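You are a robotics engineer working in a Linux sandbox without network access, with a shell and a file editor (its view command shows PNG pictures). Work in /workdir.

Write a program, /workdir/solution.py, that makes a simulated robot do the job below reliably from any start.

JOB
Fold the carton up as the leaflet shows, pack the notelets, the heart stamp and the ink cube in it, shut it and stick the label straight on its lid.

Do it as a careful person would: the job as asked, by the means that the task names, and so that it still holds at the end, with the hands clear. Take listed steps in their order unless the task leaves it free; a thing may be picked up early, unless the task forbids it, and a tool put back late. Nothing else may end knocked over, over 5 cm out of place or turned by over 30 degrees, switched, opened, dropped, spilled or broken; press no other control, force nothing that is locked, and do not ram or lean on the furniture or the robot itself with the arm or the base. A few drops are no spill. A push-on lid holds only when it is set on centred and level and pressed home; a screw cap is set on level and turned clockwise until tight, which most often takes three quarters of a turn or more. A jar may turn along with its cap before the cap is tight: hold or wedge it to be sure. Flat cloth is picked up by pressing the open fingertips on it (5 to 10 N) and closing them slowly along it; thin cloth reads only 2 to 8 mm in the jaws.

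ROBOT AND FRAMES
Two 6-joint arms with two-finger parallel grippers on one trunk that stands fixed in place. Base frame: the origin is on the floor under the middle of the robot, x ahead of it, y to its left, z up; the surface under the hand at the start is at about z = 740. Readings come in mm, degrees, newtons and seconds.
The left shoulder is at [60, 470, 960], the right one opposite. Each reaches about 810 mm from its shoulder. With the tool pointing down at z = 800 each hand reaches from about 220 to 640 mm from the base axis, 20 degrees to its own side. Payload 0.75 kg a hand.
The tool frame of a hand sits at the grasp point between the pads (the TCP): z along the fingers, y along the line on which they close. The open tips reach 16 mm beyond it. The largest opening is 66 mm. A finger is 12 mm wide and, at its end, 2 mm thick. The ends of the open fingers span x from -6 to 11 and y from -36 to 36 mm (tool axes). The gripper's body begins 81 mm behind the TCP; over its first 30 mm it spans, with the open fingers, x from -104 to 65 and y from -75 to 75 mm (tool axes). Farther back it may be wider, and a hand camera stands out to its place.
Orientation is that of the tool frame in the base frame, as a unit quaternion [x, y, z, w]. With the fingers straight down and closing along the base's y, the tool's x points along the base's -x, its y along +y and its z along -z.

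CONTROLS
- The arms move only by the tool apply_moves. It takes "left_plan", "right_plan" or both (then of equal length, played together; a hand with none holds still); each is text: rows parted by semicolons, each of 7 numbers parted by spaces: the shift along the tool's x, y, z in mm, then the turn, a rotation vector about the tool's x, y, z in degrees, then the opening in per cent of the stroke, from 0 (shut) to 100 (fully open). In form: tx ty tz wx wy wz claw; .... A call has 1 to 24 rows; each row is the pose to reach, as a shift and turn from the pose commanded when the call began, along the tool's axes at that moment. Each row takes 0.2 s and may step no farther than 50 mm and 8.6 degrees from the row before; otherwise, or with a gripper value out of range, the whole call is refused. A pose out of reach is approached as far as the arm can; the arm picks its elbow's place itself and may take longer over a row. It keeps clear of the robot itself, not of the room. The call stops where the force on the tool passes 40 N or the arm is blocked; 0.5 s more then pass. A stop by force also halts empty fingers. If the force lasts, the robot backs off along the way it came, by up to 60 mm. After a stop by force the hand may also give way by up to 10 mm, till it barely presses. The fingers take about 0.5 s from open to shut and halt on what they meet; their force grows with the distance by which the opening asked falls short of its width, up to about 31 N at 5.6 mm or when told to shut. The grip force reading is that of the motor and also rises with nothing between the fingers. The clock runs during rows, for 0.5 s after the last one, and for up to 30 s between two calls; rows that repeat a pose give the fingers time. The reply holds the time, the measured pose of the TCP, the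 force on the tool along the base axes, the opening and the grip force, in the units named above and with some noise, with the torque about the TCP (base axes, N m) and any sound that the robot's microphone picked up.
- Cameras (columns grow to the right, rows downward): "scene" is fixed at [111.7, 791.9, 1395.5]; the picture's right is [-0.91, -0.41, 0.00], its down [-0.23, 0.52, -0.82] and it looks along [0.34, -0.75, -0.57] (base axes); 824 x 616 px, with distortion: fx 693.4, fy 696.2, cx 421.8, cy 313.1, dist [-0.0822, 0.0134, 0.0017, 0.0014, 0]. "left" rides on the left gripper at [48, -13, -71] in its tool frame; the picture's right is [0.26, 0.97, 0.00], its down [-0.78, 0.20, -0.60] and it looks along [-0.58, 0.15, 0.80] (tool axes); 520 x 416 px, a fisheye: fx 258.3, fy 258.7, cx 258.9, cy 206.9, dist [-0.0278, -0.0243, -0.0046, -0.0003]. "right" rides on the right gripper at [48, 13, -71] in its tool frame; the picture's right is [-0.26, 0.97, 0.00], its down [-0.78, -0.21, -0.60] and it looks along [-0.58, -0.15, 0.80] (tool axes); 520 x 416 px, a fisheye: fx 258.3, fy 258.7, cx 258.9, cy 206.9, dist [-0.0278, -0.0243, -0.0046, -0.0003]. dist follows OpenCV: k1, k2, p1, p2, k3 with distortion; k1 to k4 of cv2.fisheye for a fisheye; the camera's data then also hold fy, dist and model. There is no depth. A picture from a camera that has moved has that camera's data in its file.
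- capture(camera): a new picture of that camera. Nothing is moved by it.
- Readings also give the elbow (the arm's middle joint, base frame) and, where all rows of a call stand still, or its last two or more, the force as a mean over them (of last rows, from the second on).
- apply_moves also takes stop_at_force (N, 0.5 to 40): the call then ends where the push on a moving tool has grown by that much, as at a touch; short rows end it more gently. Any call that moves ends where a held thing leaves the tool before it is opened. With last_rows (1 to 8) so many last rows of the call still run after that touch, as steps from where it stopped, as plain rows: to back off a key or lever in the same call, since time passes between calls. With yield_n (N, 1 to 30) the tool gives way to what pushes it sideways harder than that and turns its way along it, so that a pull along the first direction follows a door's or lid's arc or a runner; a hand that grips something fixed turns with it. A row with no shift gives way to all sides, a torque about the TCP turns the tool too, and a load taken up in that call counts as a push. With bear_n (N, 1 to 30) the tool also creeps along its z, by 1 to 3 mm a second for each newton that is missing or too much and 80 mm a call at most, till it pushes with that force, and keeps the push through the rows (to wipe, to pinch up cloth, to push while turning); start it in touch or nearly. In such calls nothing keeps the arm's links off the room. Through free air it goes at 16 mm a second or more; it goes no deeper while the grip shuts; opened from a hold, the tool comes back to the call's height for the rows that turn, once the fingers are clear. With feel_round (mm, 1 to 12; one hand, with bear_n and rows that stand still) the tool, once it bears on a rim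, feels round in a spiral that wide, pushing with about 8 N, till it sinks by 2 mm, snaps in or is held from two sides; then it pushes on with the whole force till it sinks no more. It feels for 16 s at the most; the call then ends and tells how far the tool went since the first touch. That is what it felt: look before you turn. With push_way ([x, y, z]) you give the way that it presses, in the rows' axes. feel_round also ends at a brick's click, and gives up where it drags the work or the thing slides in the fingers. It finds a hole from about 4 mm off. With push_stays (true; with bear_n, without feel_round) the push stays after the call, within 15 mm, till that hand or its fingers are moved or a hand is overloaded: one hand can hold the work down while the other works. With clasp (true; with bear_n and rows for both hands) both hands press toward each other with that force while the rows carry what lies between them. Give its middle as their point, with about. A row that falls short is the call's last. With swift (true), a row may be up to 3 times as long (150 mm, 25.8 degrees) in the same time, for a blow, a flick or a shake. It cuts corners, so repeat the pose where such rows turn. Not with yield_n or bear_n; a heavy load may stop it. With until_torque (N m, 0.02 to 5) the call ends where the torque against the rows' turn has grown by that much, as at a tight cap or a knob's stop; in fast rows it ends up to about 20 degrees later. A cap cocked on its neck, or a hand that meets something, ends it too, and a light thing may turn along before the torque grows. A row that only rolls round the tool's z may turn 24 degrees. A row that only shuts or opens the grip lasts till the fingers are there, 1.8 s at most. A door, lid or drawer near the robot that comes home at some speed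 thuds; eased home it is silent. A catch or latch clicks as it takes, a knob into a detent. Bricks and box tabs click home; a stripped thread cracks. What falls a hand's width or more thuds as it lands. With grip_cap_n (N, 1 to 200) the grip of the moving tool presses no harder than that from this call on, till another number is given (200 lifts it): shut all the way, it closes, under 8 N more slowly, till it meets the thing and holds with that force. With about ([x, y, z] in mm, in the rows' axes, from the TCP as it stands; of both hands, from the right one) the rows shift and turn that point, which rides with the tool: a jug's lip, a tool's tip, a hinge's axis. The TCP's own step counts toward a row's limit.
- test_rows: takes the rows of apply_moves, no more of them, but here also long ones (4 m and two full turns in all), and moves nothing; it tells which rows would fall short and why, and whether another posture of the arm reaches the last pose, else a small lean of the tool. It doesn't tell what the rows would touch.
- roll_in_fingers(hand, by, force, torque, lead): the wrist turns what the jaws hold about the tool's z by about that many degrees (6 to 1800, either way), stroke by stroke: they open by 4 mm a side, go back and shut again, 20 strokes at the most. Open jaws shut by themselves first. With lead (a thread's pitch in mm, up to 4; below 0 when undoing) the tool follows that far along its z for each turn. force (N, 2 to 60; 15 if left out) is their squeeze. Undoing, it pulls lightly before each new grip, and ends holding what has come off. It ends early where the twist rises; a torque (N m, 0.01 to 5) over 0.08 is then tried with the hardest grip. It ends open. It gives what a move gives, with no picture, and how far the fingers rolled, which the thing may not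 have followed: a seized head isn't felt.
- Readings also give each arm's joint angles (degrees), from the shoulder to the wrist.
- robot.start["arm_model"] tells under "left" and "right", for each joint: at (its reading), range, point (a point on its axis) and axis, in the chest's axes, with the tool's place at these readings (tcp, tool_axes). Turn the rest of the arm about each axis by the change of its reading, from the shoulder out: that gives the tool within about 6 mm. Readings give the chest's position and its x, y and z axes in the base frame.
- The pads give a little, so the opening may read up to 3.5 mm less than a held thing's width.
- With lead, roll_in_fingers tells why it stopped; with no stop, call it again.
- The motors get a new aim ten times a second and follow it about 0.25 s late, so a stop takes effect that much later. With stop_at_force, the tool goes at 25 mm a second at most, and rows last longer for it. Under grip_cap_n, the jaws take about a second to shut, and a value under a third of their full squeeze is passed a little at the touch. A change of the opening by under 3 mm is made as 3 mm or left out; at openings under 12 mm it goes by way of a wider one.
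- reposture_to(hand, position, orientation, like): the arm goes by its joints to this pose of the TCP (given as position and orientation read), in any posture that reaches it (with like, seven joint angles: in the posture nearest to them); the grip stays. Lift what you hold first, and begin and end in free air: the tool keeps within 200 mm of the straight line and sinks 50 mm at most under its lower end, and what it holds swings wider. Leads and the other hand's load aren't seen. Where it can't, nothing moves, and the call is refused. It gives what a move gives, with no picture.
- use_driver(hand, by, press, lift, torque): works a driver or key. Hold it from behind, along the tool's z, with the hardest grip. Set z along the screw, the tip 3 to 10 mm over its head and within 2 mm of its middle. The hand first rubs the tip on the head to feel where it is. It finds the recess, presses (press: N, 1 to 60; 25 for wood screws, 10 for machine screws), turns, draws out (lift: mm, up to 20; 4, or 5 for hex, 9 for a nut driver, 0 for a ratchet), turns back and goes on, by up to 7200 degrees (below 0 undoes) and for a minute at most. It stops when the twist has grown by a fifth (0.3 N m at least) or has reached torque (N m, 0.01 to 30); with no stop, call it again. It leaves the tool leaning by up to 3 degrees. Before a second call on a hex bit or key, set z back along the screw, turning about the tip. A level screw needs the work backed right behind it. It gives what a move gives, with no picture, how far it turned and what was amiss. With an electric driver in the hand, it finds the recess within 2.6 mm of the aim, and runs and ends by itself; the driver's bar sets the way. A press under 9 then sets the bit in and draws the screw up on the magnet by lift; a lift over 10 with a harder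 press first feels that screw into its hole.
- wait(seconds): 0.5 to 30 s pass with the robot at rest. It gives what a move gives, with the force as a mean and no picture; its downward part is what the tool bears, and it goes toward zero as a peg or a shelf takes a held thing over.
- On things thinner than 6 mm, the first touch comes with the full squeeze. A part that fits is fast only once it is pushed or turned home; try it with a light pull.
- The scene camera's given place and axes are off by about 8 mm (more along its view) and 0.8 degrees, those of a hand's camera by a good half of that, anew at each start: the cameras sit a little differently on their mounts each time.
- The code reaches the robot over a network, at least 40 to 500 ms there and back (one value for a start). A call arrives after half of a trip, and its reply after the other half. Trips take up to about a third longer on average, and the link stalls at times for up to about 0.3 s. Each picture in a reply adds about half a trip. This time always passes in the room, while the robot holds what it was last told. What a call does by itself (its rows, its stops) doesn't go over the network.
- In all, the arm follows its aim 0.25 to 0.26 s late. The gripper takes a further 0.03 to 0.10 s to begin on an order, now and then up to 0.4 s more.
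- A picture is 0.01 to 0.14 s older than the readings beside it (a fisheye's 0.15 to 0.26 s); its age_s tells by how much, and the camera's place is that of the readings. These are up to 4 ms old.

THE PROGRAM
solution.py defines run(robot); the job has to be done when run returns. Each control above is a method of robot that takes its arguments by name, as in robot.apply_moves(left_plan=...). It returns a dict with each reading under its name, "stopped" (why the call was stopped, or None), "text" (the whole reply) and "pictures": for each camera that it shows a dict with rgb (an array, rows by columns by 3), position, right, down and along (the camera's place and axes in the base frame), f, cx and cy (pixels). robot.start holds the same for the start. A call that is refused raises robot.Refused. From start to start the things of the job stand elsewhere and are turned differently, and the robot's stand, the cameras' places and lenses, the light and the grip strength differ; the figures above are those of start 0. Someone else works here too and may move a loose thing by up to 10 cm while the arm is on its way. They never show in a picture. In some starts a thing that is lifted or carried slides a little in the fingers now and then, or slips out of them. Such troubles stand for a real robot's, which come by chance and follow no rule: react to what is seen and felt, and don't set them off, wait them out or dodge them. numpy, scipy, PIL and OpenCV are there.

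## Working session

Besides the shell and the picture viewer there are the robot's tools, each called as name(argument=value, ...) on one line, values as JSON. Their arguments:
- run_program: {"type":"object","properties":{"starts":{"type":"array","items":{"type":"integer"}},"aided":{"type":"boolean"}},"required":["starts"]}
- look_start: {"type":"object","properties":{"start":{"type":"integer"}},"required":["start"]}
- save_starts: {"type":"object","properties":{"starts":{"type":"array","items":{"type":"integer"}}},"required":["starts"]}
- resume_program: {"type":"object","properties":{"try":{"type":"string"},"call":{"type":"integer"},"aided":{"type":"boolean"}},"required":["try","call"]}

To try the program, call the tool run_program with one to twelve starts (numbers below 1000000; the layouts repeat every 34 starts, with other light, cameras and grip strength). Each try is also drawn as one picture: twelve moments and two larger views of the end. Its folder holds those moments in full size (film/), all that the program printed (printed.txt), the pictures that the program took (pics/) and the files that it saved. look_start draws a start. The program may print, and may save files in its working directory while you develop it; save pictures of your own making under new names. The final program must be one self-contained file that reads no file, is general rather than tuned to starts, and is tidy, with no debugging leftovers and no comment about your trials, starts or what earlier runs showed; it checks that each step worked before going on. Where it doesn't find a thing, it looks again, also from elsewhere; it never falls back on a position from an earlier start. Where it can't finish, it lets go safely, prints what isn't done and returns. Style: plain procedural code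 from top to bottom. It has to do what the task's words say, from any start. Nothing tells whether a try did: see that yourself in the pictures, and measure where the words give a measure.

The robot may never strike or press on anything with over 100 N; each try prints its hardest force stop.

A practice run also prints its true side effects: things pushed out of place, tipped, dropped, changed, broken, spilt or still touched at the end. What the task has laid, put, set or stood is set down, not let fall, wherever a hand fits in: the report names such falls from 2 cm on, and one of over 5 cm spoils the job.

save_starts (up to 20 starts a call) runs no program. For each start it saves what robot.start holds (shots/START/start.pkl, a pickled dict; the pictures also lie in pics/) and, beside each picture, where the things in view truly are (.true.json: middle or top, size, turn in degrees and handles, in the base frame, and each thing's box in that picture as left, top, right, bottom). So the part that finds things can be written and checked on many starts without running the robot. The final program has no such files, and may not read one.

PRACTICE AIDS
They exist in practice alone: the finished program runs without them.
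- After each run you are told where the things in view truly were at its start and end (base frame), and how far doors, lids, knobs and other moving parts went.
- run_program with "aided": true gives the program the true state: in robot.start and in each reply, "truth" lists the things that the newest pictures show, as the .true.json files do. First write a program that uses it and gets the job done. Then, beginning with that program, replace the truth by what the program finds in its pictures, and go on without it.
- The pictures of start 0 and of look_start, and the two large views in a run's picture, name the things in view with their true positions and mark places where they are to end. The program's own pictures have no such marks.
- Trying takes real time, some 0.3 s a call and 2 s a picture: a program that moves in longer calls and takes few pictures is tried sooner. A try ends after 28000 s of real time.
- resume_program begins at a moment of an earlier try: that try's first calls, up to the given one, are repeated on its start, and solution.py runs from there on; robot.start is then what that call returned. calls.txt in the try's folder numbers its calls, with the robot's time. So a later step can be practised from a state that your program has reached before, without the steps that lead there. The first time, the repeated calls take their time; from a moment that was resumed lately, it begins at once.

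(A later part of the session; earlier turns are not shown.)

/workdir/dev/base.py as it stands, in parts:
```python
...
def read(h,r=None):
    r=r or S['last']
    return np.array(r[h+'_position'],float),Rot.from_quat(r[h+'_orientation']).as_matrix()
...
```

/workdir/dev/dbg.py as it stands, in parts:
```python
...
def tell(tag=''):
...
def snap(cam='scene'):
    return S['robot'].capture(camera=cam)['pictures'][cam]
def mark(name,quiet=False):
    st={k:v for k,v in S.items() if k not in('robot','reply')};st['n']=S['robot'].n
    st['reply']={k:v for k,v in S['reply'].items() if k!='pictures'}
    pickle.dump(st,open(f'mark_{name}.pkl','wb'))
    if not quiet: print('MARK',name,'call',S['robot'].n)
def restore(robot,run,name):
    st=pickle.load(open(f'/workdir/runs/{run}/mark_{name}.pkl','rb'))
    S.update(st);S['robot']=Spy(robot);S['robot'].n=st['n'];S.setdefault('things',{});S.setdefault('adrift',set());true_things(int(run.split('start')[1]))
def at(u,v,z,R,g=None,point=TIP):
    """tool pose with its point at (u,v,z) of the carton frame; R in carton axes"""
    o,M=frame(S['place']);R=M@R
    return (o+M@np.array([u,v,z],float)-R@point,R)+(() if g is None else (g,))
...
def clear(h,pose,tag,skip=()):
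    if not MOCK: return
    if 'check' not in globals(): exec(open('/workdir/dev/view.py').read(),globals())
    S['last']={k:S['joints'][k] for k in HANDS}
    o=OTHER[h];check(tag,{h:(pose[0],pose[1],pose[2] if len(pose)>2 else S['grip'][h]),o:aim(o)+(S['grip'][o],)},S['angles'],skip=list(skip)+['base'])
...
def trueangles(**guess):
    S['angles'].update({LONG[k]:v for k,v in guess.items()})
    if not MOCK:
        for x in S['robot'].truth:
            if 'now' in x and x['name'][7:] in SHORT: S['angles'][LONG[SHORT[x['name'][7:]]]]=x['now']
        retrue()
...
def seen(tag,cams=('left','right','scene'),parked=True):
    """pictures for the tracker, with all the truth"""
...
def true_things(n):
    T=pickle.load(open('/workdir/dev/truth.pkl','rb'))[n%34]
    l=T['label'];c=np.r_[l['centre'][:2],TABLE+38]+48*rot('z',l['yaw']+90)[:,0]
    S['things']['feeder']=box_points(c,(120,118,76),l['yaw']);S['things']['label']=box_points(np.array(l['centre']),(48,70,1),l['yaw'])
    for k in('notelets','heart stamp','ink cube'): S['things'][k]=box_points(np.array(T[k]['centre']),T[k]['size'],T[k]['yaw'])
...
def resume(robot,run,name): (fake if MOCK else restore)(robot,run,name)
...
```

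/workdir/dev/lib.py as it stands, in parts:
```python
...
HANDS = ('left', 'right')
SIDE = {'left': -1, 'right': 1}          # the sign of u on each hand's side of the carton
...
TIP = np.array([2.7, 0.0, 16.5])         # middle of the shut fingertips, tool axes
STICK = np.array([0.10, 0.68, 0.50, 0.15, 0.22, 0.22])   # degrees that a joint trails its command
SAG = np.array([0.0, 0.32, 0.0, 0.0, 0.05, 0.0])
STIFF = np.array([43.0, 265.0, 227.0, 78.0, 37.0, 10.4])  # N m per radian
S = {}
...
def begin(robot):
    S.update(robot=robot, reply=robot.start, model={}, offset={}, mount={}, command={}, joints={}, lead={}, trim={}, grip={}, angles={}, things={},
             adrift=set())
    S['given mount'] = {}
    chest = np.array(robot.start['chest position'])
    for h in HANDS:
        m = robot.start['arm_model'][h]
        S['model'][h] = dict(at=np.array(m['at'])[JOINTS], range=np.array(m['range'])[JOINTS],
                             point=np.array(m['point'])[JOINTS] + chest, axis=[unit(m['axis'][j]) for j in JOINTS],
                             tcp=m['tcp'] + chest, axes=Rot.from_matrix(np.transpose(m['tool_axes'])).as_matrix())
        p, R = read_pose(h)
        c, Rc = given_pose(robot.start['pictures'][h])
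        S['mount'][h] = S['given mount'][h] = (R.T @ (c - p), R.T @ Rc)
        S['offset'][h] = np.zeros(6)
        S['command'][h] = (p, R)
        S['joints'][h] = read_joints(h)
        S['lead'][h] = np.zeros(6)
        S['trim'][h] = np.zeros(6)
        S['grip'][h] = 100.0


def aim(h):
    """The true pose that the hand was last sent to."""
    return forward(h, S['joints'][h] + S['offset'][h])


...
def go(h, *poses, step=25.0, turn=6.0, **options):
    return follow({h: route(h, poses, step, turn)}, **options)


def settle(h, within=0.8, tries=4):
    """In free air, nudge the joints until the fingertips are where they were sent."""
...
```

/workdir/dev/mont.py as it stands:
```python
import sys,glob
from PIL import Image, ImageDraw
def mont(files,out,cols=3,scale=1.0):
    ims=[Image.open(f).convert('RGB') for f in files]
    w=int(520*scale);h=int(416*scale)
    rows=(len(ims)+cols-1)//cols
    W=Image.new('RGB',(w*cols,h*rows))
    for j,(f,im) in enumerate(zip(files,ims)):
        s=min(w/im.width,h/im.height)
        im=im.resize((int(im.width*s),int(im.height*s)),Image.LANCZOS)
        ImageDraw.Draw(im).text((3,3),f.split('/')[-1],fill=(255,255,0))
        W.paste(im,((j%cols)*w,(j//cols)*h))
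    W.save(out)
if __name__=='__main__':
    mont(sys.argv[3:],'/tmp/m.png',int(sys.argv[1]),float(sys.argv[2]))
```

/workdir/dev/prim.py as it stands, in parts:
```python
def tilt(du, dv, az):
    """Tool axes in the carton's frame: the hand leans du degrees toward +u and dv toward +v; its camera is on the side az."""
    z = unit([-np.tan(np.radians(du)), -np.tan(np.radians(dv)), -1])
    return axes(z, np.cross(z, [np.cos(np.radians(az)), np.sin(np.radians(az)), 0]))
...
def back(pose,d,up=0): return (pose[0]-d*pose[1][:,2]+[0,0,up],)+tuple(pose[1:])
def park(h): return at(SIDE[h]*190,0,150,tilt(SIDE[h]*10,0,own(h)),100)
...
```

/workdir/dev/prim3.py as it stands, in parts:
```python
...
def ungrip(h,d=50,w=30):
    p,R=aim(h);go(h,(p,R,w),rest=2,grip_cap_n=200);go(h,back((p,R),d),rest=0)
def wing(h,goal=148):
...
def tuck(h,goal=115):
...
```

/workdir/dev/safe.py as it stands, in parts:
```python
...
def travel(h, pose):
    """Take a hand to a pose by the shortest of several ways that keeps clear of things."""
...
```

```bash
cd /workdir/dev; cat prim2.py prim3.py; for f in e11 e20 e21 e24 e25; do echo "#### $f"; cat $f.py; done; cat mock.py view.py
```

```text
def hold_flap(h): hold(h,SIDE[h]*143,0,tilt(SIDE[h]*20,0,own(h)),100)
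def hold_base(h): hold(h,SIDE[h]*17,-8,tilt(SIDE[h]*17,0,90+SIDE[h]*68),high=80,F=20);snap(OTHER[h]);trueangles();tell('holding')
def set_back(h,goal=155):
    s=SIDE[h];A=S['angles'];G=(s*48,142);lam=-s*48;keys=['back','lid'];A.setdefault('lid',0)
    flip=choose('lid',A,G,lam,own(h));b,l=A['back'],A['lid']
    p,R,_=clamped('lid',A,G,lam,flip)
    travel(h,back((p,R,70),80));clear(h,aim(h),'over');go(h,(p,R),step=20,rest=0)
    go(h,(p,R,0),rest=3,grip_cap_n=200);tell('shut')
    drive(h,'lid',keys,[(b,l,lam),(90,0,lam)],G,flip,rest=0)
    press(h,[0,0,-6]);top=local(h);tell('upright')
    drive(h,'lid',keys,[(90,0,lam),(125,-35,lam)],G,flip,rest=0,push={h:([0,0,-7],TIP)},turn=8);snap(h);tell('125')
    F=12
    drive(h,'lid',keys,[(125,-35,lam),(goal,90-goal,lam)],G,flip,rest=1,push={h:([0,0,-F],TIP)},turn=8)
    for i in range(3):
        a=180-np.degrees(np.arcsin(np.clip(1-(top[2]-local(h)[2])/50,0,1)));snap(h);tell('F %.1f angle %.1f'%(F,a));print(angs('B','lid'))
        F+=np.clip(.9*(goal-a),-5,6)*(not MOCK)
        follow({h:[aim(h)+(0,)]*4},push={h:([0,0,-F],TIP)})
    drive(h,'lid',keys,[(goal,90-goal,lam),(102,-34,lam)],G,flip,rest=1,turn=9)
    go(h,clamped('lid',dict(back=92,lid=-35),G,lam,flip)[:2]+(70,),rest=1,step=5);go(h,back(aim(h),75),rest=0);A.update(back=89,lid=-35)
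def set_front(h,goal=153):
    s=SIDE[h];a=S['angles']['front'];R=tilt(s*15,-14,own(h));u=s*30
    P=lambda a:on_wall('front',a,u,38,R,1.5)
    travel(h,back(P(a-22)[0],0,70));go(h,P(a-22)[0],step=20,rest=0)
    follow({h:[P(x)[0] for x in np.linspace(a-15,125,9)]},push={h:(1.5*P(100)[1],TIP)},rest=0);tell('125')
    F=9;way=unit(P(goal)[1]+[0,0,-1])
    follow({h:[P(x)[0] for x in np.linspace(132,goal,4)]},push={h:(F*way,TIP)})
    for i in range(2):
        t=local(h);a=np.degrees(np.arctan2(t[2]-.75,-46-t[1]))+1;snap(h);tell('F %.1f angle %.1f'%(F,a));print(angs('F'))
        F+=np.clip(.9*(goal-a),-5,6)*(not MOCK)
        follow({h:[aim(h)+(0,)]*4},push={h:(F*way,TIP)})
    follow({h:[P(x)[0] for x in np.linspace(goal,68,9)[1:]]},rest=0);go(h,back(aim(h),0,30),rest=0)
def ear(h,w,goal=150):
    s=SIDE[h];name={1:'back',-1:'front'}[w];ear='%s %s ear'%(h,name)
    A=S['angles'];G=(s*(101 if w>0 else 99),w*69);lam=s*w*(56 if w>0 else 83);l2=s*w*(73 if w>0 else 83);a=A[name];e=A.get(ear,0)
    flip=choose(ear,A,G,lam,own(h) if w>0 else 180-own(h))
    p,R,_=clamped(ear,A,G,lam,flip)
    travel(h,back((p,R,45),55));clear(h,aim(h),'over');go(h,(p,R),step=18,rest=0);clear(h,aim(h),'at')
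    go(h,(p,R,0),rest=3,grip_cap_n=14);tell('shut')
    drive(h,ear,[name,ear],[(a,e,lam),(90,45,l2),(90,100,l2),(90,goal,l2)],G,flip,rest=0,turn=8);snap(h)
    wait(4);tell('held')
    drive(h,ear,[name,ear],[(90,goal,l2),(90,92,l2)],G,flip,turn=8)
    p,R=aim(h);go(h,(p,R,25),rest=2,grip_cap_n=200);go(h,back((p,R),45),rest=0);A[ear]=85;snap(h);tell('free')

def side_point(h,outer,inner,ell):
    R,t=fold({h+' outer':outer,h+' top':inner/2,h+' inner':inner/2})[h+' inner']
    return R@[SIDE[h]*(130.6+ell),0,0]+t
def curl(h):
    s=SIDE[h];c=h[0].upper();A=S['angles'];keys=[h+' outer',h+' top',h+' inner'];G=(s*156,0)
    def pose(u,z,lean,w=40):
        R=tilt(s*lean,0,-90);return at(s*u,0,z,R,w/.66,pad(R,[s,0,0],w))
    travel(h,pose(192,60,8));go(h,pose(192,12,8),step=25,rest=0)
    A.update(zip(keys,(8,11,48)));flip=choose(keys[2],A,G,0,-90)
    go(h,pose(189,2,9),pose(177,2,9),pose(166,20,12),pose(151,36,16),pose(143,39,19),clamped(keys[2],A,G,0,flip,40),step=6,rest=0);clear(h,aim(h),'curled');snap(h);tell('curled')
    follow({h:[clamped(keys[2],A,G,0,flip,x) for x in (32,24,16,8,0)]},grip_cap_n=14,rest=3);snap(h);tell('shut')
    drive(h,keys[2],keys,[(8,11,48,0),(45,8,22,0),(93,3,4,0)],G,flip,rest=0);snap(h)
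    wait(3);tell('held')
    drive(h,keys[2],keys,[(93,3,4,0),(41,3,6,0)],G,flip,turn=8)
    p,R=aim(h);go(h,(p,R,30),rest=2,grip_cap_n=200);go(h,back((p,R),45),rest=0);A.update(zip(keys,(45,2,10)));snap(h);tell('free')
def lift_side(h):
    c=h[0].upper()
    for i in range(3):
        pinch(h,(SIDE[h]*181,6),(-SIDE[h],0),53,28,[c+'top',c+'in'],-90)
        if MOCK or not ang(c+'in')+ang(c+'top')<8: break
    trueangles(**{c+'top':15,c+'in':15})
def roll(h):
    s=SIDE[h];c=h[0].upper();A=S['angles'];o,i=A[h+' outer'],A[h+' top']+A[h+' inner']
    M=[(88,40,25,38,26),(90,90,22,39,29),(90,113,18,36,33),(90,145,12,27,32),(90,160,6,19,30)]
    M=np.array([(o,i,32,38,26)]+M if i<35 else [(o,i,26,44,28),(90,max(i,90),20,38,31)]+[m for m in M if m[1]>i+10],float)
    a=peg(h,*M[0],off=16)
    travel(h,back(a,15,40));go(h,a,step=15,rest=0);clear(h,a,'under');tell('under')
    follow({h:[peg(h,*(a+t*(b-a))) for a,b in zip(M,M[1:]) for t in np.arange(1,5)/4]},rest=0);snap(h);tell('pegged')
    latch(h)
def latch(h):
    s=SIDE[h];c=h[0].upper();A=S['angles'];R=tilt(0,-8,-90)
    def st(tag): snap(h);tell(tag);print('     ',angs(c+'out',c+'top',c+'in'),'gf',S['reply'][h+'_grip_force'],S['reply'][h+'_width'],S['reply'][h+'_ft_force'])
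    go(h,at(s*69.5,0,21,R,15/.66),step=4,rest=1);st('ready')
    z=21
    for w in (11.8,8.6,5.2):
        for tries in range(4):
            z+=2
            follow({h:[at(s*(76.6-max(w,6)/2),0,z-d,R,w/.66) for d in (2,1,0)]},push={h:([0,0,5],TIP)});st('up')
            if S['reply'][h+'_width']<max(w+1.5,6.2): break
    p,R=now(h);S['joints'][h]=read_joints(h)
    follow({h:[(p,R,2.9/.66)]},rest=3);st('shut')
    for d in (3,6,9,12,15):
        follow({h:[(p-[0,0,d-k],R,2.9/.66) for k in (1.5,0)]},push={h:([0,0,-14],TIP)});heard=S['reply'].get('heard');st('push %d'%d)
        if heard: break
    press(h,[0,0,0]);send({h:[S['command'][h]+(60,)]*3});go(h,back(now(h),55),rest=0);A.update({h+' top':90,h+' inner':90,h+' outer':90});st('open')
    unhold(OTHER[h],70)

def grip_front(h):
    s=SIDE[h];A=S['angles'];G=(s*38,-79);lam=s*37;flip=choose('front',A,G,lam,own(h))
    p,R,_=clamped('front',A,G,lam,flip)
    travel(h,back((p,R,35),40));go(h,(p,R),step=18,rest=1);settle(h,1.2,2);clear(h,aim(h),'front',['front'])
    go(h,(p,R,0),rest=3,grip_cap_n=200);snap(h);trueangles();tell('gripped')
def ungrip(h,d=50,w=30):
    p,R=aim(h);go(h,(p,R,w),rest=2,grip_cap_n=200);go(h,back((p,R),d),rest=0)
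def wing(h,goal=148):
    s=SIDE[h];name=h+' wing';A=S['angles'];l,e=A['lid'],A.get(name,0);G=(s*97,152);lam=s*np.interp(l,[-40,0],[45,70]);l2=s*73;keys=['lid',name]
    flip=choose(name,A,G,lam,own(h))
    p,R,_=clamped(name,A,G,lam,flip)
    travel(h,back((p,R,55),45));clear(h,aim(h),'over');go(h,(p,R),step=18,rest=0);clear(h,aim(h),'at',[name])
    go(h,(p,R,0),rest=3,grip_cap_n=14);snap(h);tell('shut')
    drive(h,name,keys,[(l,e,lam),(0,30,l2),(0,90,l2),(0,goal,l2)],G,flip,rest=0,turn=8);snap(h)
    wait(3);tell('held')
    drive(h,name,keys,[(0,goal,l2),(0,90,l2)],G,flip,turn=8)
    ungrip(h,45,25);A[name]=85;snap(h);tell('free')
def tuck(h,goal=115):
    s=SIDE[h];A=S['angles'];l,e=A['lid'],A.get('tuck',0);G=(s*28,208);lam=-s*22;keys=['lid','tuck']
    flip=choose('tuck',A,G,lam,own(h))
    p,R,_=clamped('tuck',A,G,lam,flip)
    travel(h,back((p,R,60),45));clear(h,aim(h),'over');go(h,(p,R),step=18,rest=0);clear(h,aim(h),'at',['tuck'])
    go(h,(p,R,0),rest=3,grip_cap_n=14);snap(h);tell('shut')
    drive(h,'tuck',keys,[(l,e,lam),(-35,55,lam),(-75,goal,lam)],G,flip,rest=0,turn=8);snap(h)
    wait(3);tell('held')
    drive(h,'tuck',keys,[(-75,goal,lam),(-48,66,lam)],G,flip,turn=8)
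    ungrip(h,45,30);snap(h);tell('free')
#### e11
def run(robot):
    if MOCK: quickcal(robot)
    else: restore(robot,'005_start11','cal'); S['bias']=np.array([-0.2,-1.7,-0.7]); retrue()
    S['angles']={}
    travel(right=park('right'))
    drag('left',(352,66,-90),-35,5)
    wall('left',-1);travel(right=park('right'));wall('left',1);mark('walls')
    hold('right',110,0,tilt(40,0,0))
    ear('left',-1);ear('left',1)
    unhold('right');travel(right=park('right'),left=park('left'));snap('left');snap('right');mark('e2')
    drag('left',(352,0,-90),-115,0)
    hold('left',-115,0,tilt(-40,0,180))
    ear('right',-1);ear('right',1)
    unhold('left');travel(right=park('right'),left=park('left'));snap('left');snap('right');snap();mark('ears')
    side_up('right');mark('up')
#### e20
def run(robot):
    resume(robot,'023_start11','walls');trueangles(F=72,B=55,Lfe=7,Lbe=11)
    travel('right',park('right'));hold_flap('right');set_back('left',157);set_front('left');trueangles(F=89,Lfe=-18,Lbe=-18,Rfe=-18,Rbe=-18)
    travel('left',park('left'));seen('w1',('left','scene'),False)
    ear('left',-1);ear('left',1);unhold('right');seen('e2')
    drag('left',(352,10,-90),-130,0);hold_flap('left');ear('right',-1);ear('right',1)
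    travel('right',park('right'));seen('e4',('right','scene'),False);mark('ears')
    lift_side('right');curl('right');unhold('left');seen('r_up')
    hold_base('right');lift_side('left');curl('left');travel('left',park('left'));seen('l_up',('left','scene'),False);mark('up')
    roll('left');seen('l_in')
    hold_base('left');roll('right');seen('r_in');mark('rolled')
#### e21
def run(robot):
    resume(robot,'035_start11','ears');A=S['angles']
    unhold('left');hold_base('left');lift_side('right');curl('right');unhold('left',70);seen('r_up');must(A['right outer']>35)
    hold_base('right');lift_side('left');curl('left');travel('left',park('left'));seen('l_up',('left','scene'),False);mark('up');must(A['left outer']>35)
    roll('left');seen('l_in');must(A['left top']>80)
    hold_base('left');roll('right');seen('r_in');mark('rolled')
#### e24
def run(robot):
    resume(robot,'049_start11','rolled');A=S['angles']
    grip_front('left');wing('right');ungrip('left');seen('r_wing');mark('rwing')
    grip_front('right');wing('left');travel('left',park('left'));seen('l_wing',('left','scene'),False);tuck('left');ungrip('right');seen('tuck');mark('tuck')
#### e25
def run(robot):
    begin(Spy(robot));SAG[:]=0;S['place']=np.array([350,0,-90.]);out=[]
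    for h in HANDS:
        c=S['command'][h]
        S['reply']=S['robot'].reposture_to(hand=h,position=list(c[0]),like=S['reply'][h+'_joint angles'],orientation=list(Rot.from_matrix(c[1]).as_quat()))
        travel(h,at(SIDE[h]*260,0,220,tilt(0,0,own(h))))
    rng=np.random.default_rng(1)
    for h in HANDS:
        s=SIDE[h];n=0
        while n<22:
            pose=at(s*rng.uniform(-20,170),rng.uniform(-50,90),rng.uniform(125,190),tilt(s*rng.uniform(-15,35),rng.uniform(-25,20),own(h)+s*rng.uniform(-170,20)))
            if posture(h,*pose) is None or margin(h,posture(h,*pose))<6: continue
            n+=1;travel(h,pose)
            for k in range(2):
                out.append((h,S['joints'][h].copy(),S['lead'][h].copy(),read_joints(h),k,S['model'][h]))
                if k==0:
                    try: go(h,(pose[0]+rng.normal(size=3)*[10,10,8],pose[1]),step=8,rest=1)
                    except Failed: break
        travel(h,at(SIDE[h]*260,0,220,tilt(0,0,own(h))))
    pickle.dump(out,open('sag.pkl','wb'))
"""kinematic stand-in for the robot: catches code errors and reach problems"""
import sys,pickle,json,glob,os,importlib.util,numpy as np
from scipy.spatial.transform import Rotation as Rot
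class Refused(Exception): pass
class Mock:
    Refused=Refused
    def __init__(s,n,mod):
        s.start=pickle.load(open(f'/workdir/shots/{n}/start.pkl','rb'));s.mod=mod
        T={}
        for f in glob.glob(f'/workdir/shots/{n}/pics/*.true.json'):
            j=json.load(open(f));j=j['things'] if isinstance(j,dict) and 'things' in j else j
            for t in j: T[t['name']]=t
        s.truth=list(T.values());s.start['truth']=s.truth
        s.state={k:v for k,v in s.start.items() if k not in('pictures','arm_model')};s.t=0;s.calls=0;s.margin={}
    def reply(s):
        s.calls+=1
        return dict(s.state,stopped=None,text='',truth=s.truth,time=s.t)
    def apply_moves(s,**kw):
        n=0
        for h in('left','right'):
            if h+'_plan' not in kw: continue
            rows=np.array([[float(v) for v in r.split()] for r in kw[h+'_plan'].split(';')]);n=len(rows)
            assert 1<=n<=24
            p0=np.array(s.state[h+'_position']);R0=Rot.from_quat(s.state[h+'_orientation']);pp,RR=p0,R0
            q=np.array(s.state[h+'_joint angles'])[s.mod.JOINTS]
            for r in rows:
                p=p0+R0.apply(r[:3]);R=R0*Rot.from_rotvec(r[3:6],degrees=True)
                if np.linalg.norm(p-pp)>50.01 or np.degrees((RR.inv()*R).magnitude())>8.6: raise Refused('step')
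                assert 0<=r[6]<=100
                pp,RR=p,R;q,miss=s.mod.inverse(h,p,R.as_matrix(),q)
            s.state[h+'_position']=list(p);s.state[h+'_orientation']=list(R.as_quat());s.state[h+'_width']=r[6]*.66
            s.state[h+'_joint angles']=list(np.insert(q,2,0))
        s.t+=n*.2+.8
        return s.reply()
    def reposture_to(s,**kw): return s.reply()
    def wait(s,seconds): s.t+=seconds;return s.reply()
    def capture(s,camera):
        pic=dict(s.start['pictures'][camera])
        if camera!='scene':
            c,Rc=s.mod.S['given mount'][camera];p=np.array(s.state[camera+'_position']);R=Rot.from_quat(s.state[camera+'_orientation']).as_matrix()
            pic['position']=list(p+R@c);pic['right'],pic['down'],pic['along']=[list(v) for v in (R@Rc).T]
        s.t+=.4;s.calls+=1
        return dict(pictures={camera:pic},truth=s.truth)
if __name__=='__main__':
    os.makedirs('/tmp/mock',exist_ok=True);os.chdir('/tmp/mock')
    for n in sys.argv[1:]:
        spec=importlib.util.spec_from_file_location('sol','/workdir/solution.py');mod=importlib.util.module_from_spec(spec);spec.loader.exec_module(mod)
        mod.MOCK=True;mod.strain=lambda *a:0;mod.STICK=mod.STICK*0;mod.SAG=mod.SAG*0
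        m=Mock(n,mod);mod.run(m);print('start',n,'time %.0f calls %d'%(m.t,m.calls))
# offline: clearance report and pictures of planned poses
def arm_balls(h,p,R,g):
    q,miss=inverse(h,p,R,np.array([50,30,80,0,60,0.]) if 'last' not in S or h not in S['last'] else S['last'][h])
    if miss>1 or margin(h,q)<0:
        for roll in (0,120,-120):
            q,miss=inverse(h,p,R,np.array([50,30,80,0,60,roll*1.]))
            if miss<1 and margin(h,q)>0: break
    S.setdefault('last',{})[h]=q
    B=hand_balls(h,g*.66);B=np.c_[B[:,:3]@R.T+p,B[:,3]]
    m=S['model'][h];Rr,t=np.eye(3),np.zeros(3);pts=[]
    for point,axis,turn in zip(m['point'],m['axis'],np.radians(q-m['at'])):
        pts.append(Rr@point+t);r=cv2.Rodrigues(axis*turn)[0];t=t+Rr@(point-r@point);Rr=Rr@r
    A=[np.r_[pts[4]+(pts[2]-pts[4])*k,36] for k in np.linspace(0,1,8)]
    return np.vstack([B,A]),q,miss
def check(tag,poses,angles,draw=None,skip=()):
    o,M=frame(S['place']);F=fold(angles);out=tag;balls={}
    for h,(p,R,g) in poses.items():
        B,q,miss=arm_balls(h,p,R,g);balls[h]=B
        plat=(np.hypot(np.maximum(B[:,0]-180,0),np.maximum(B[:,2]-833,0))-B[:,3]).min()
        out+=' | %s lim %.0f%s plat %.0f table %.0f'%(h[0].upper(),margin(h,q),' MISS' if miss>1 else '',plat,(B[B[:,3]>9,2]-B[B[:,3]>9,3]).min()-740)
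        low=B[B[:,2]-B[:,3]<822];out+=' out %.0f q%s'%((SIDE[h]*((low[:,:3]-o)@M)[:,0]+low[:,3]).max() if len(low) else 0,' '.join('%.0f'%x for x in q[2:]))
        for n in PANELS:
            X=(SKIN[n]@F[n][0].T+F[n][1])@M.T+o
            d=(np.linalg.norm(X[:,None]-B[None,:,:3],axis=2)-B[:,3]).min()
            if d<6 and n not in skip: out+=' %s:%.0f'%(n,d)
    if len(balls)==2:
        a,b=balls.values();out+=' | hands %.0f'%(np.linalg.norm(a[:,None,:3]-b[None,:,:3],axis=2)-a[:,None,3]-b[None,:,3]).min()
    print(out)
    if draw is not None:
        ims=[]
        for V in (np.array([[1,0,0],[0,0,1],[0,-1,0.]]),np.array([[1,0,0],[0,1,0],[0,0,1.]]),np.array([[0,1,0],[0,0,1],[1,0,0.]])):
            im=np.full((330,500,3),255,'uint8');items=[];c=np.array([250,300 if V[1,2] else 200])
            px=lambda X:(c+(X@V.T)[...,:2]*[1,-1]).astype('int32')
            for n in PANELS:
                X=np.c_[np.array(PANELS[n][3],float),np.full(len(PANELS[n][3]),.75)]@F[n][0].T+F[n][1];items.append(((X@V[2]).mean(),X,None))
            for h,B in balls.items():
                for b in B: X=M.T@(b[:3]-o);items.append((X@V[2],X,(b[3],h)))
            for d,X,r in sorted(items,key=lambda i:i[0]):
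                if r is None: cv2.fillPoly(im,[px(X)],(200,180,250));cv2.polylines(im,[px(X)],True,(80,0,160))
                else: cv2.circle(im,tuple(px(X).tolist()),int(r[0]),(160,90,40) if r[1]=='left' else (40,120,40),1)
            ims.append(im)
        cv2.putText(ims[0],tag,(5,15),0,.5,(0,0,0));draw.append(np.hstack(ims))
def offline(n,place):
    import types
    begin(types.SimpleNamespace(start=pickle.load(open(f'/workdir/shots/{n}/start.pkl','rb'))));S['place']=np.array(place,float)
def show(ims): cv2.imwrite('/tmp/m.png',np.vstack(ims))
```

```bash
cd /workdir; ls runs | tail -12; ls runs/049_start11 | head -80 | tr '\n' ' '; ls runs/049_start11/pics | tail -8; ls runs/050_start11/pics runs/051_start11/pics | tail -30
```

```text
044_start11
045_start11
046_start11
047_start11
048_start11
049_start11
050_start11
051_start11
052_start0
052_start1
052_start11
052_start4
calls.txt film film.png mark_364.pkl mark_367.pkl mark_369.pkl mark_371.pkl mark_373.pkl mark_375.pkl mark_379.pkl mark_390.pkl mark_rolled.pkl pics printed.txt seen_r_in.pkl solution.py 437_right.json
437_right.png
446_left.json
446_left.png
447_right.json
447_right.png
448_scene.json
448_scene.png
runs/050_start11/pics:
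449_scene.json
449_scene.png
455_left.json
455_left.png
459_right.json
459_right.png
461_right.json
461_right.png
466_right.json
466_right.png
474_left.json
474_left.png
475_right.json
475_right.png
476_scene.json
476_scene.png
481_right.json
481_right.png

runs/051_start11/pics:
000_left.json
000_left.png
000_right.json
000_right.png
000_scene.json
000_scene.png
```

View /workdir/start0/pics/000_scene.png

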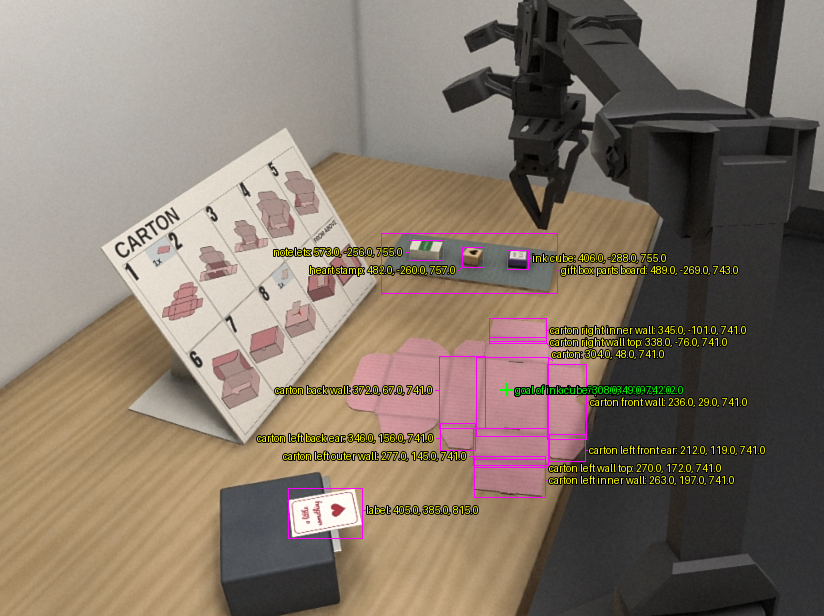

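```bash
cd /workdir; python3 dev/mont.py 3 0.9 runs/049_start11/pics/446_left.png runs/049_start11/pics/447_right.png runs/049_start11/pics/448_scene.png runs/050_start11/pics/455_left.png runs/050_start11/pics/461_right.png runs/050_start11/pics/476_scene.png; cat runs/050_start11/printed.txt | cut -c1-220
```

```text
[396] gripped | B=89 F=90 Lbe=89 Lin=83 Lout=90 Ltop=97 lid=-37 Rfe=89 Rtop=88 | [348  -6 746] -89 t3 | L[-53.7 -48.2  40.8] e[1.2 8.4 7.1] w1
[400] shut | Lfe=89 lid=-40 Rin=91 Rwing=4 Rout=89 | [349  -4 743] -88 t1 | L[-53.6 -48.2  40.4] e[1.3 8.4 6.7] w1 R[96.  74.9 87.6] e[-1.  -4.7 -8.3] w1
[403] held | lid=-12 Rwing=142 tuck=-14 | [344  -7 743] -91 t3 | L[-52.6 -51.6  40.1] e[2.3 5.  6.4] w1 R[40.6 23.5 99.3] e[-1.9 -8.  -7.6] w2
[407] free | lid=-20 Rwing=81 tuck=1 | [345  -6 742] -89 t1 | L[-52.7 -51.1  40.1] e[2.2 5.5 6.4] w1
[416] r_wing |  | [327  30 741] -101 t0 |
MARK rwing call 416
   NOTE 419 right hand out of reach, approached as far as the arm can row 1 (row 1: the arm would meet the robot's body; short by 6.0 mm and 1.0 degrees)
[421] gripped | Rin=83 Rtop=96 | [324   5 820] -158 t87 | R[ 51.5 -11.9  25.3] e[ 3.8  3.8 -8.7] w2
Traceback (most recent call last):
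  File "solution.py", line 1014, in run
    grip_front('right');wing('left');travel('left',park('left'));seen('l_wing',('left','scene'),False);tuck('left');ungrip('right');seen('tuck');mark('tuck')
                        ~~~~^^^^^^^^
  File "solution.py", line 995, in wing
    travel(h,back((p,R,55),45));clear(h,aim(h),'over');go(h,(p,R),step=18,rest=0);clear(h,aim(h),'at',[name])
    ~~~~~~^^^^^^^^^^^^^^^^^^^^^
  File "solution.py", line 510, in travel
    raise Failed('the %s hand does not reach %s' % (h, np.round(pose[0])))
<run_path>.Failed: the left hand does not reach [476. -30. 891.]
```

View /tmp/m.png

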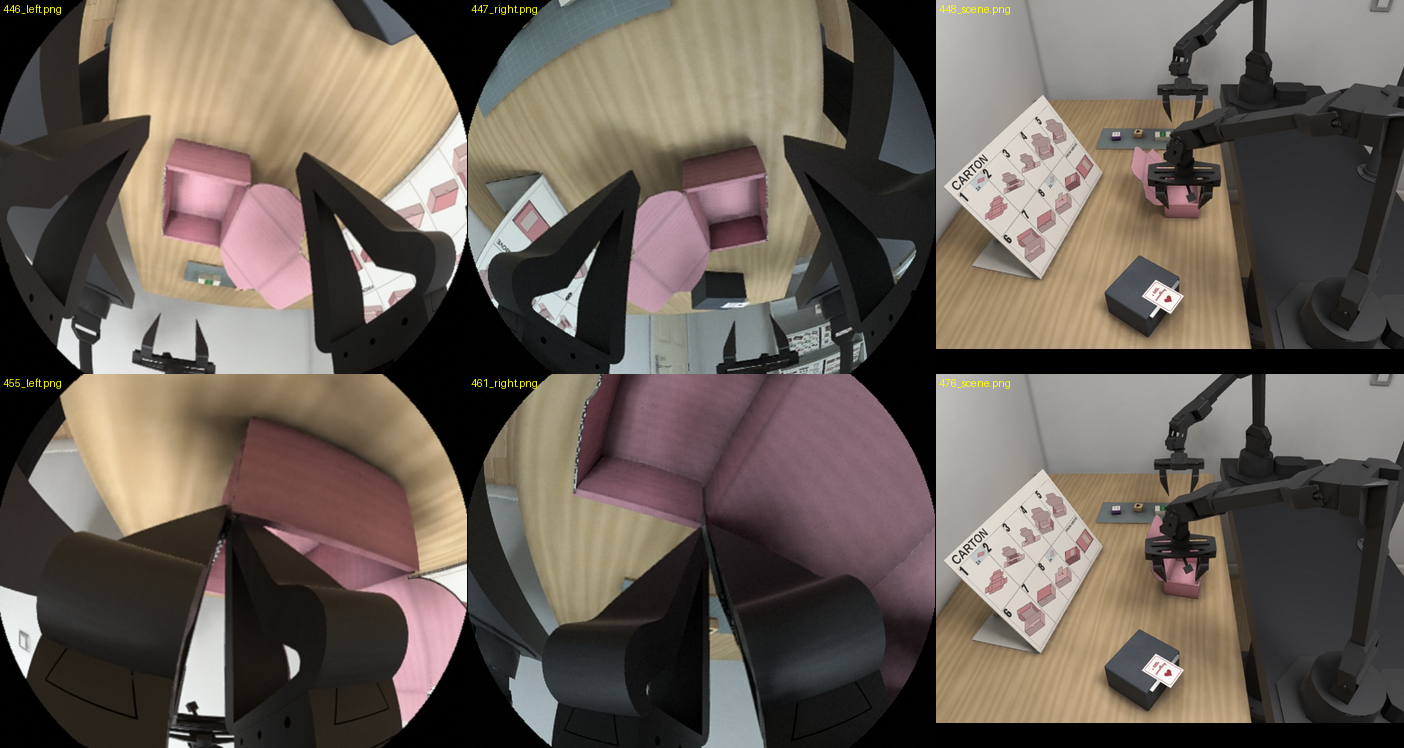

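```bash
cd /workdir/dev; python3 - <<'E'
import re
s=open('lib.py').read()
s=s.replace("STICK = np.array([0.10, 0.68, 0.50, 0.15, 0.22, 0.22])","STICK = np.array([0.12, 0.72, 0.46, 0.16, 0.20, 0.19])")
s=s.replace("SAG = np.array([0.0, 0.32, 0.0, 0.0, 0.05, 0.0])","SAG = np.array([0.0, 1.05, 0.48, -0.07, 0.0, 0.0])       # degrees that it hangs below its command")
s=s.replace("             adrift=set())","             adrift=set(HANDS))")
open('lib.py','w').write(s)
s=open('dbg.py').read()
s=s.replace("true_things(int(run.split('start')[1]))\n","true_things(int(run.split('start')[1]))\n    if int(run[:3])<53:\n        for h in HANDS: S['trim'][h]*=0;S['adrift'].add(h)\n")
open('dbg.py','w').write(s)
s=open('prim3.py').read()
a=s.index('def grip_front');b=s.index('def ungrip')
s=s[:a]+'''def grip_side(h):
    s=SIDE[h];R=tilt(0,-25,-90);P=at(s*73,-10,32,R,60)
    travel(h,back(P,45));go(h,P,step=18,rest=1);settle(h,1.2,2);clear(h,aim(h),'side',[h+' inner',h+' top',h+' outer'])
    go(h,P[:2]+(0,),rest=3,grip_cap_n=20);snap(h);trueangles();tell('gripped')
'''+s[b:]
open('prim3.py','w').write(s)
E
cat > e24.py <<'E'
def run(robot):
    resume(robot,'049_start11','rolled');A=S['angles']
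    grip_side('left');wing('right');travel('right',park('right'));ungrip('left',50,60);seen('r_wing');mark('rwing')
    grip_side('right');wing('left');travel('left',park('left'));seen('l_wing',('left','scene'),False);tuck('left');travel('left',park('left'));ungrip('right',50,60);seen('tuck');mark('tuck')
E
./b e24.py 11 40
```

```text
side | L lim 37 plat 51 table 69 out 116 q102 -36 40 91 | R lim 60 plat 136 table 195 out 0 q108 9 55 -52 | hands 176
[395] gripped |  | [362  33 741] -90 t0 | L[-73. -10.  32.] e[-0. -0. -0.] w0
over | R lim 25 plat 244 table 117 out 0 q75 56 80 -67 | L lim 37 plat 51 table 69 out 96 q102 -36 40 91 left front ear:-0 left outer:-2 left top:-3 left inner:-2 | hands 175
at | R lim 23 plat 223 table 92 out 115 q77 58 75 -68 | L lim 37 plat 51 table 69 out 96 q102 -36 40 91 left front ear:-0 left outer:-2 left top:-3 left inner:-2 | hands 142
[400] shut |  | [362  33 741] -90 t0 | L[-73. -10.  32.] e[-0. -0. -0.] w0 R[96.9 83.1 94. ] e[0. 0. 0.] w0
right wing [ 0. 30. 73.] | R lim 45 plat 155 table 149 out 0 q95 6 44 -14 | L lim 37 plat 51 table 69 out 96 q102 -36 40 91 left front ear:-0 left outer:-2 left top:-3 left inner:-2 | hands 91
right wing [ 0. 90. 73.] | R lim 39 plat 127 table 150 out 0 q84 -16 58 68 | L lim 37 plat 51 table 69 out 96 q102 -36 40 91 left front ear:-0 left outer:-2 left top:-3 left inner:-2 | hands 41
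right wing [  0. 148.  73.] | R lim 20 plat 155 table 149 out 0 q49 -13 90 119 tuck:1 | L lim 37 plat 51 table 69 out 96 q102 -36 40 91 left front ear:-0 left outer:-2 left top:-3 left inner:-2 | hand
[403] held |  | [362  33 741] -90 t0 | L[-73. -10.  32.] e[-0. -0. -0.] w0
right wing [ 0. 90. 73.] | R lim 39 plat 127 table 150 out 0 q84 -16 58 68 | L lim 37 plat 51 table 69 out 96 q102 -36 40 91 left front ear:-0 left outer:-2 left top:-3 left inner:-2 | hands 41
[407] free |  | [362  33 741] -90 t0 | L[-73. -10.  32.] e[-0. -0. -0.] w0
[416] r_wing |  | [362  33 741] -90 t0 |
MARK rwing call 416
side | R lim 35 plat 50 table 69 out 116 q97 -35 43 92 | L lim 61 plat 137 table 195 out 0 q110 9 55 -56 | hands 174
[420] gripped |  | [362  33 741] -90 t0 | R[ 73. -10.  32.] e[-0. -0.  0.] w0
over | L lim 49 plat 198 table 188 out 0 q93 20 56 -61 | R lim 35 plat 50 table 69 out 96 q97 -35 43 92 right front ear:-1 right outer:-2 right top:-3 right inner:-1 | hands 126
at | L lim 43 plat 177 table 146 out 0 q94 21 50 -62 | R lim 35 plat 50 table 69 out 96 q97 -35 43 92 right front ear:-1 right outer:-2 right top:-3 right inner:-1 | hands 106
[424] shut |  | [362  33 741] -90 t0 | R[ 73. -10.  32.] e[-0. -0.  0.] w0
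left wing [  0.  30. -73.] | L lim 47 plat 157 table 149 out 0 q98 7 44 -18 | R lim 35 plat 50 table 69 out 96 q97 -35 43 92 right front ear:-1 right outer:-2 right top:-3 right inner:-1 | hands 91
left wing [  0.  90. -73.] | L lim 41 plat 128 table 150 out 0 q88 -16 55 65 | R lim 35 plat 50 table 69 out 96 q97 -35 43 92 right front ear:-1 right outer:-2 right top:-3 right inner:-1 | hands 41
left wing [  0. 148. -73.] | L lim 24 plat 156 table 149 out 0 q57 -14 86 118 tuck:1 | R lim 35 plat 50 table 69 out 96 q97 -35 43 92 right front ear:-1 right outer:-2 right top:-3 right inner:-1 | ha
[427] held |  | [362  33 741] -90 t0 | R[ 73. -10.  32.] e[-0. -0.  0.] w0
left wing [  0.  90. -73.] | L lim 41 plat 128 table 150 out 0 q88 -16 55 65 | R lim 35 plat 50 table 69 out 96 q97 -35 43 92 right front ear:-1 right outer:-2 right top:-3 right inner:-1 | hands 41
[431] free |  | [362  33 741] -90 t0 | R[ 73. -10.  32.] e[-0. -0.  0.] w0
[434] l_wing |  | [362  33 741] -90 t0 | R[ 73. -10.  32.] e[-0. -0.  0.] w0
over | L lim 44 plat 219 table 242 out 0 q75 18 65 -51 | R lim 35 plat 50 table 69 out 96 q97 -35 43 92 right front ear:-1 right outer:-2 right top:-3 right inner:-1 | hands 89
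at | L lim 40 plat 199 table 201 out 0 q76 19 60 -51 | R lim 35 plat 50 table 69 out 96 q97 -35 43 92 right front ear:-1 right outer:-2 right top:-3 right inner:-1 | hands 68
[438] shut |  | [362  33 741] -90 t0 | R[ 73. -10.  32.] e[-0. -0.  0.] w0
tuck [-35.  55.  22.] | L lim 41 plat 192 table 177 out 0 q85 3 39 -47 | R lim 35 plat 50 table 69 out 96 q97 -35 43 92 right front ear:-1 right outer:-2 right top:-3 right inner:-1 | hands 76
tuck [-75. 115.  22.] | L lim 36 plat 154 table 111 out 0 q95 -54 16 2 | R lim 35 plat 50 table 69 out 96 q97 -35 43 92 right front ear:-1 right outer:-2 right top:-3 right inner:-1 | hands 23
[441] held |  | [362  33 741] -90 t0 | L[-28.  120.8  88.9] e[-0.  0. -0.] w0 R[ 73. -10.  32.] e[-0. -0.  0.] w0
tuck [-48.  66.  22.] | L lim 38 plat 201 table 164 out 0 q81 6 40 -51 | R lim 35 plat 50 table 69 out 96 q97 -35 43 92 right front ear:-1 right outer:-2 right top:-3 right inner:-1 | hands 74
[445] free |  | [362  33 741] -90 t0 | R[ 73. -10.  32.] e[-0. -0.  0.] w0
[454] tuck |  | [362  33 741] -90 t0 |
MARK tuck call 454
start 11 time 107 calls 64
```

resume_program(try="049_start11", call=390, aided=true)

```text
start 11: the program ran to its end; ended at 786 s after 68 calls; force stops 0; side effects: none; picture: runs/053_start11/film.png
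truly, at the start (base frame, mm): carton middle [362.0, 33.0, 741.0], turned -90.0 degrees; notelets middle [407.0, -319.0, 755.0], turned -87.0 degrees; carton inside top [366.0, 33.0, 742.0], turned -90.0 degrees; heart stamp middle [497.0, -330.0, 757.0], turned -98.0 degrees; ink cube middle [577.0, -316.0, 755.0], turned -85.0 degrees; label middle [378.0, 384.0, 815.0], turned -123.0 degrees; carton left outer wall middle [362.0, 134.0, 741.0], turned to -0.0 degrees (shut 90.0, open 0.0); carton left front ear middle [292.0, 126.0, 741.0], turned to -0.0 degrees (shut 90.0, open 0.0); carton left wall top middle [362.0, 162.0, 741.0], turned to -0.0 degrees (shut 90.0, open 0.0); carton front wall middle [291.0, 33.0, 741.0], turned to 0.0 degrees (shut 90.0, open 0.0); carton left inner wall middle [362.0, 188.0, 741.0], turned to -0.0 degrees (shut 90.0, open 0.0); carton left back ear middle [431.0, 126.0, 741.0], turned to 0.0 degrees (shut 90.0, open 0.0); carton back wall middle [433.0, 33.0, 741.0], turned to -0.0 degrees (shut 90.0, open 0.0); carton right front ear middle [292.0, -60.0, 741.0], turned to -0.0 degrees (shut 90.0, open 0.0); carton left lid wing middle [504.0, 119.0, 741.0], turned to 0.0 degrees (shut 90.0, open 0.0); carton right outer wall middle [362.0, -68.0, 741.0], turned to -0.0 degrees (shut 90.0, open 0.0)
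truly, at the end (base frame, mm): carton middle [337.0, 11.0, 741.0], turned -91.0 degrees; notelets middle [407.0, -319.0, 755.0], turned -87.0 degrees; carton inside top [341.0, 11.0, 742.0], turned -91.0 degrees; heart stamp middle [497.0, -330.0, 757.0], turned -98.0 degrees; ink cube middle [577.0, -316.0, 755.0], turned -85.0 degrees; label middle [378.0, 384.0, 815.0], turned -123.0 degrees; carton left lid wing middle [397.0, 80.0, 839.0], turned to 84.0 degrees (shut 90.0, open 0.0); carton right lid wing middle [396.0, -59.0, 839.0], turned to 82.7 degrees (shut 90.0, open 0.0); carton right wall top middle [336.0, -62.0, 791.0], turned to 87.1 degrees (shut 90.0, open 0.0); carton left wall top middle [338.0, 85.0, 791.0], turned to 94.9 degrees (shut 90.0, open 0.0); carton right outer wall middle [336.0, -65.0, 766.0], turned to 89.4 degrees (shut 90.0, open 0.0); carton left outer wall middle [338.0, 87.0, 766.0], turned to 89.5 degrees (shut 90.0, open 0.0); carton right inner wall middle [336.0, -59.0, 767.0], turned to 92.1 degrees (shut 90.0, open 0.0); carton left inner wall middle [338.0, 82.0, 766.0], turned to 84.3 degrees (shut 90.0, open 0.0); carton right front ear middle [310.0, -62.0, 764.0], turned to 89.4 degrees (shut 90.0, open 0.0); carton tuck flap middle [427.0, 11.0, 883.0], turned to 61.8 degrees (shut 90.0, open 0.0)
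truly, parts that move: carton left outer wall turns from 90 (shut) to 0 (open) degrees: -0 at the start, -0 to 89.6 on the way, 89.5 at the end; carton left front ear turns from 90 (shut) to 0 (open) degrees: -0 at the start, -0 to 89.4 on the way, 89.4 at the end; carton left wall top turns from 90 (shut) to 0 (open) degrees: -0 at the start, -0 to 96.4 on the way, 94.9 at the end; carton front wall turns from 90 (shut) to 0 (open) degrees: 0 at the start, 0 to 89.5 on the way, 89.5 at the end; carton left inner wall turns from 90 (shut) to 0 (open) degrees: -0 at the start, -0 to 84.5 on the way, 84.3 at the end; carton left back ear turns from 90 (shut) to 0 (open) degrees: 0 at the start, 0 to 89.4 on the way, 89.4 at the end; carton back wall turns from 90 (shut) to 0 (open) degrees: -0 at the start, -0 to 90.4 on the way, 89.7 at the end; carton right front ear turns from 90 (shut) to 0 (open) degrees: -0 at the start, -0 to 89.4 on the way, 89.4 at the end
[397] gripped | B=89 F=89 Lbe=89 Lfe=89 Lin=84 Lout=90 Ltop=96 lid=-39 Rin=91 | [339  11 741] -90 t0 | L[-74.  -11.5  30.4] e[-2.1 -0.5 -1.6] w6
[402] shut | Rbe=89 Rwing=3 Rtop=88 | [339  11 741] -90 t0 | L[-74.4 -11.4  30.3] e[-2.4 -0.4 -1.7] w6 R[97.4 82.4 91.9] e[ 0.4  0.6 -2.6] w1
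[405] held | lid=-7 Rwing=145 tuck=-4 | [336  10 741] -92 t0 | L[-73.7 -12.   30.4] e[-1.8 -1.  -1.6] w6
[409] free | lid=-19 Rwing=83 tuck=-1 | [338  11 741] -90 t0 | L[-73.8 -12.   30.3] e[-1.9 -1.  -1.7] w6
[418] r_wing | Rout=89 | [338  11 741] -90 t0 |
MARK rwing call 418
[424] gripped | Rfe=89 | [338  11 741] -90 t0 | R[ 72.6 -11.1  30.7] e[-0.1 -1.3 -1.3] w6
[428] shut |  | [339  10 742] -91 t0 | R[ 72.9 -11.1  31.5] e[ 0.1 -1.4 -0.5] w6
[431] held | Lwing=146 lid=-5 tuck=-12 | [336  10 742] -89 t1 | R[ 73.2 -11.8  32.4] e[ 0.5 -2.1  0.4] w6
[435] free | Lwing=84 tuck=-1 | [337  10 743] -90 t0 | R[ 73.1 -11.6  32.9] e[ 0.3 -1.9  0.9] w6
[438] l_wing | lid=-16 | [338  11 744] -90 t0 | R[ 72.8 -11.3  33.7] e[-0.2 -1.9  1.7] w6
[442] shut |  | [338  11 745] -90 t0 | R[ 72.4 -10.9  34.2] e[-0.6 -1.5  2.2] w6
[445] held | lid=-69 tuck=111 | [337  10 743] -90 t2 | L[-30.2 120.5  91.7] e[-2.3  3.1 -0. ] w1 R[ 72.9 -11.2  34.1] e[-0.1 -1.8  2.1] w6
[449] free | lid=-37 tuck=62 | [337  11 745] -91 t2 | R[ 72.4 -11.4  34.5] e[-0.6 -2.   2.5] w6
[458] tuck |  | [337  11 741] -91 t0 |
MARK tuck call 458
```

```bash
cd /workdir; ls runs/053_start11/pics | grep png | tail -4; python3 dev/mont.py 3 0.9 $(ls runs/053_start11/pics/*.png | tail -3)
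```

```text
510_left.png
517_left.png
518_right.png
519_scene.png
```

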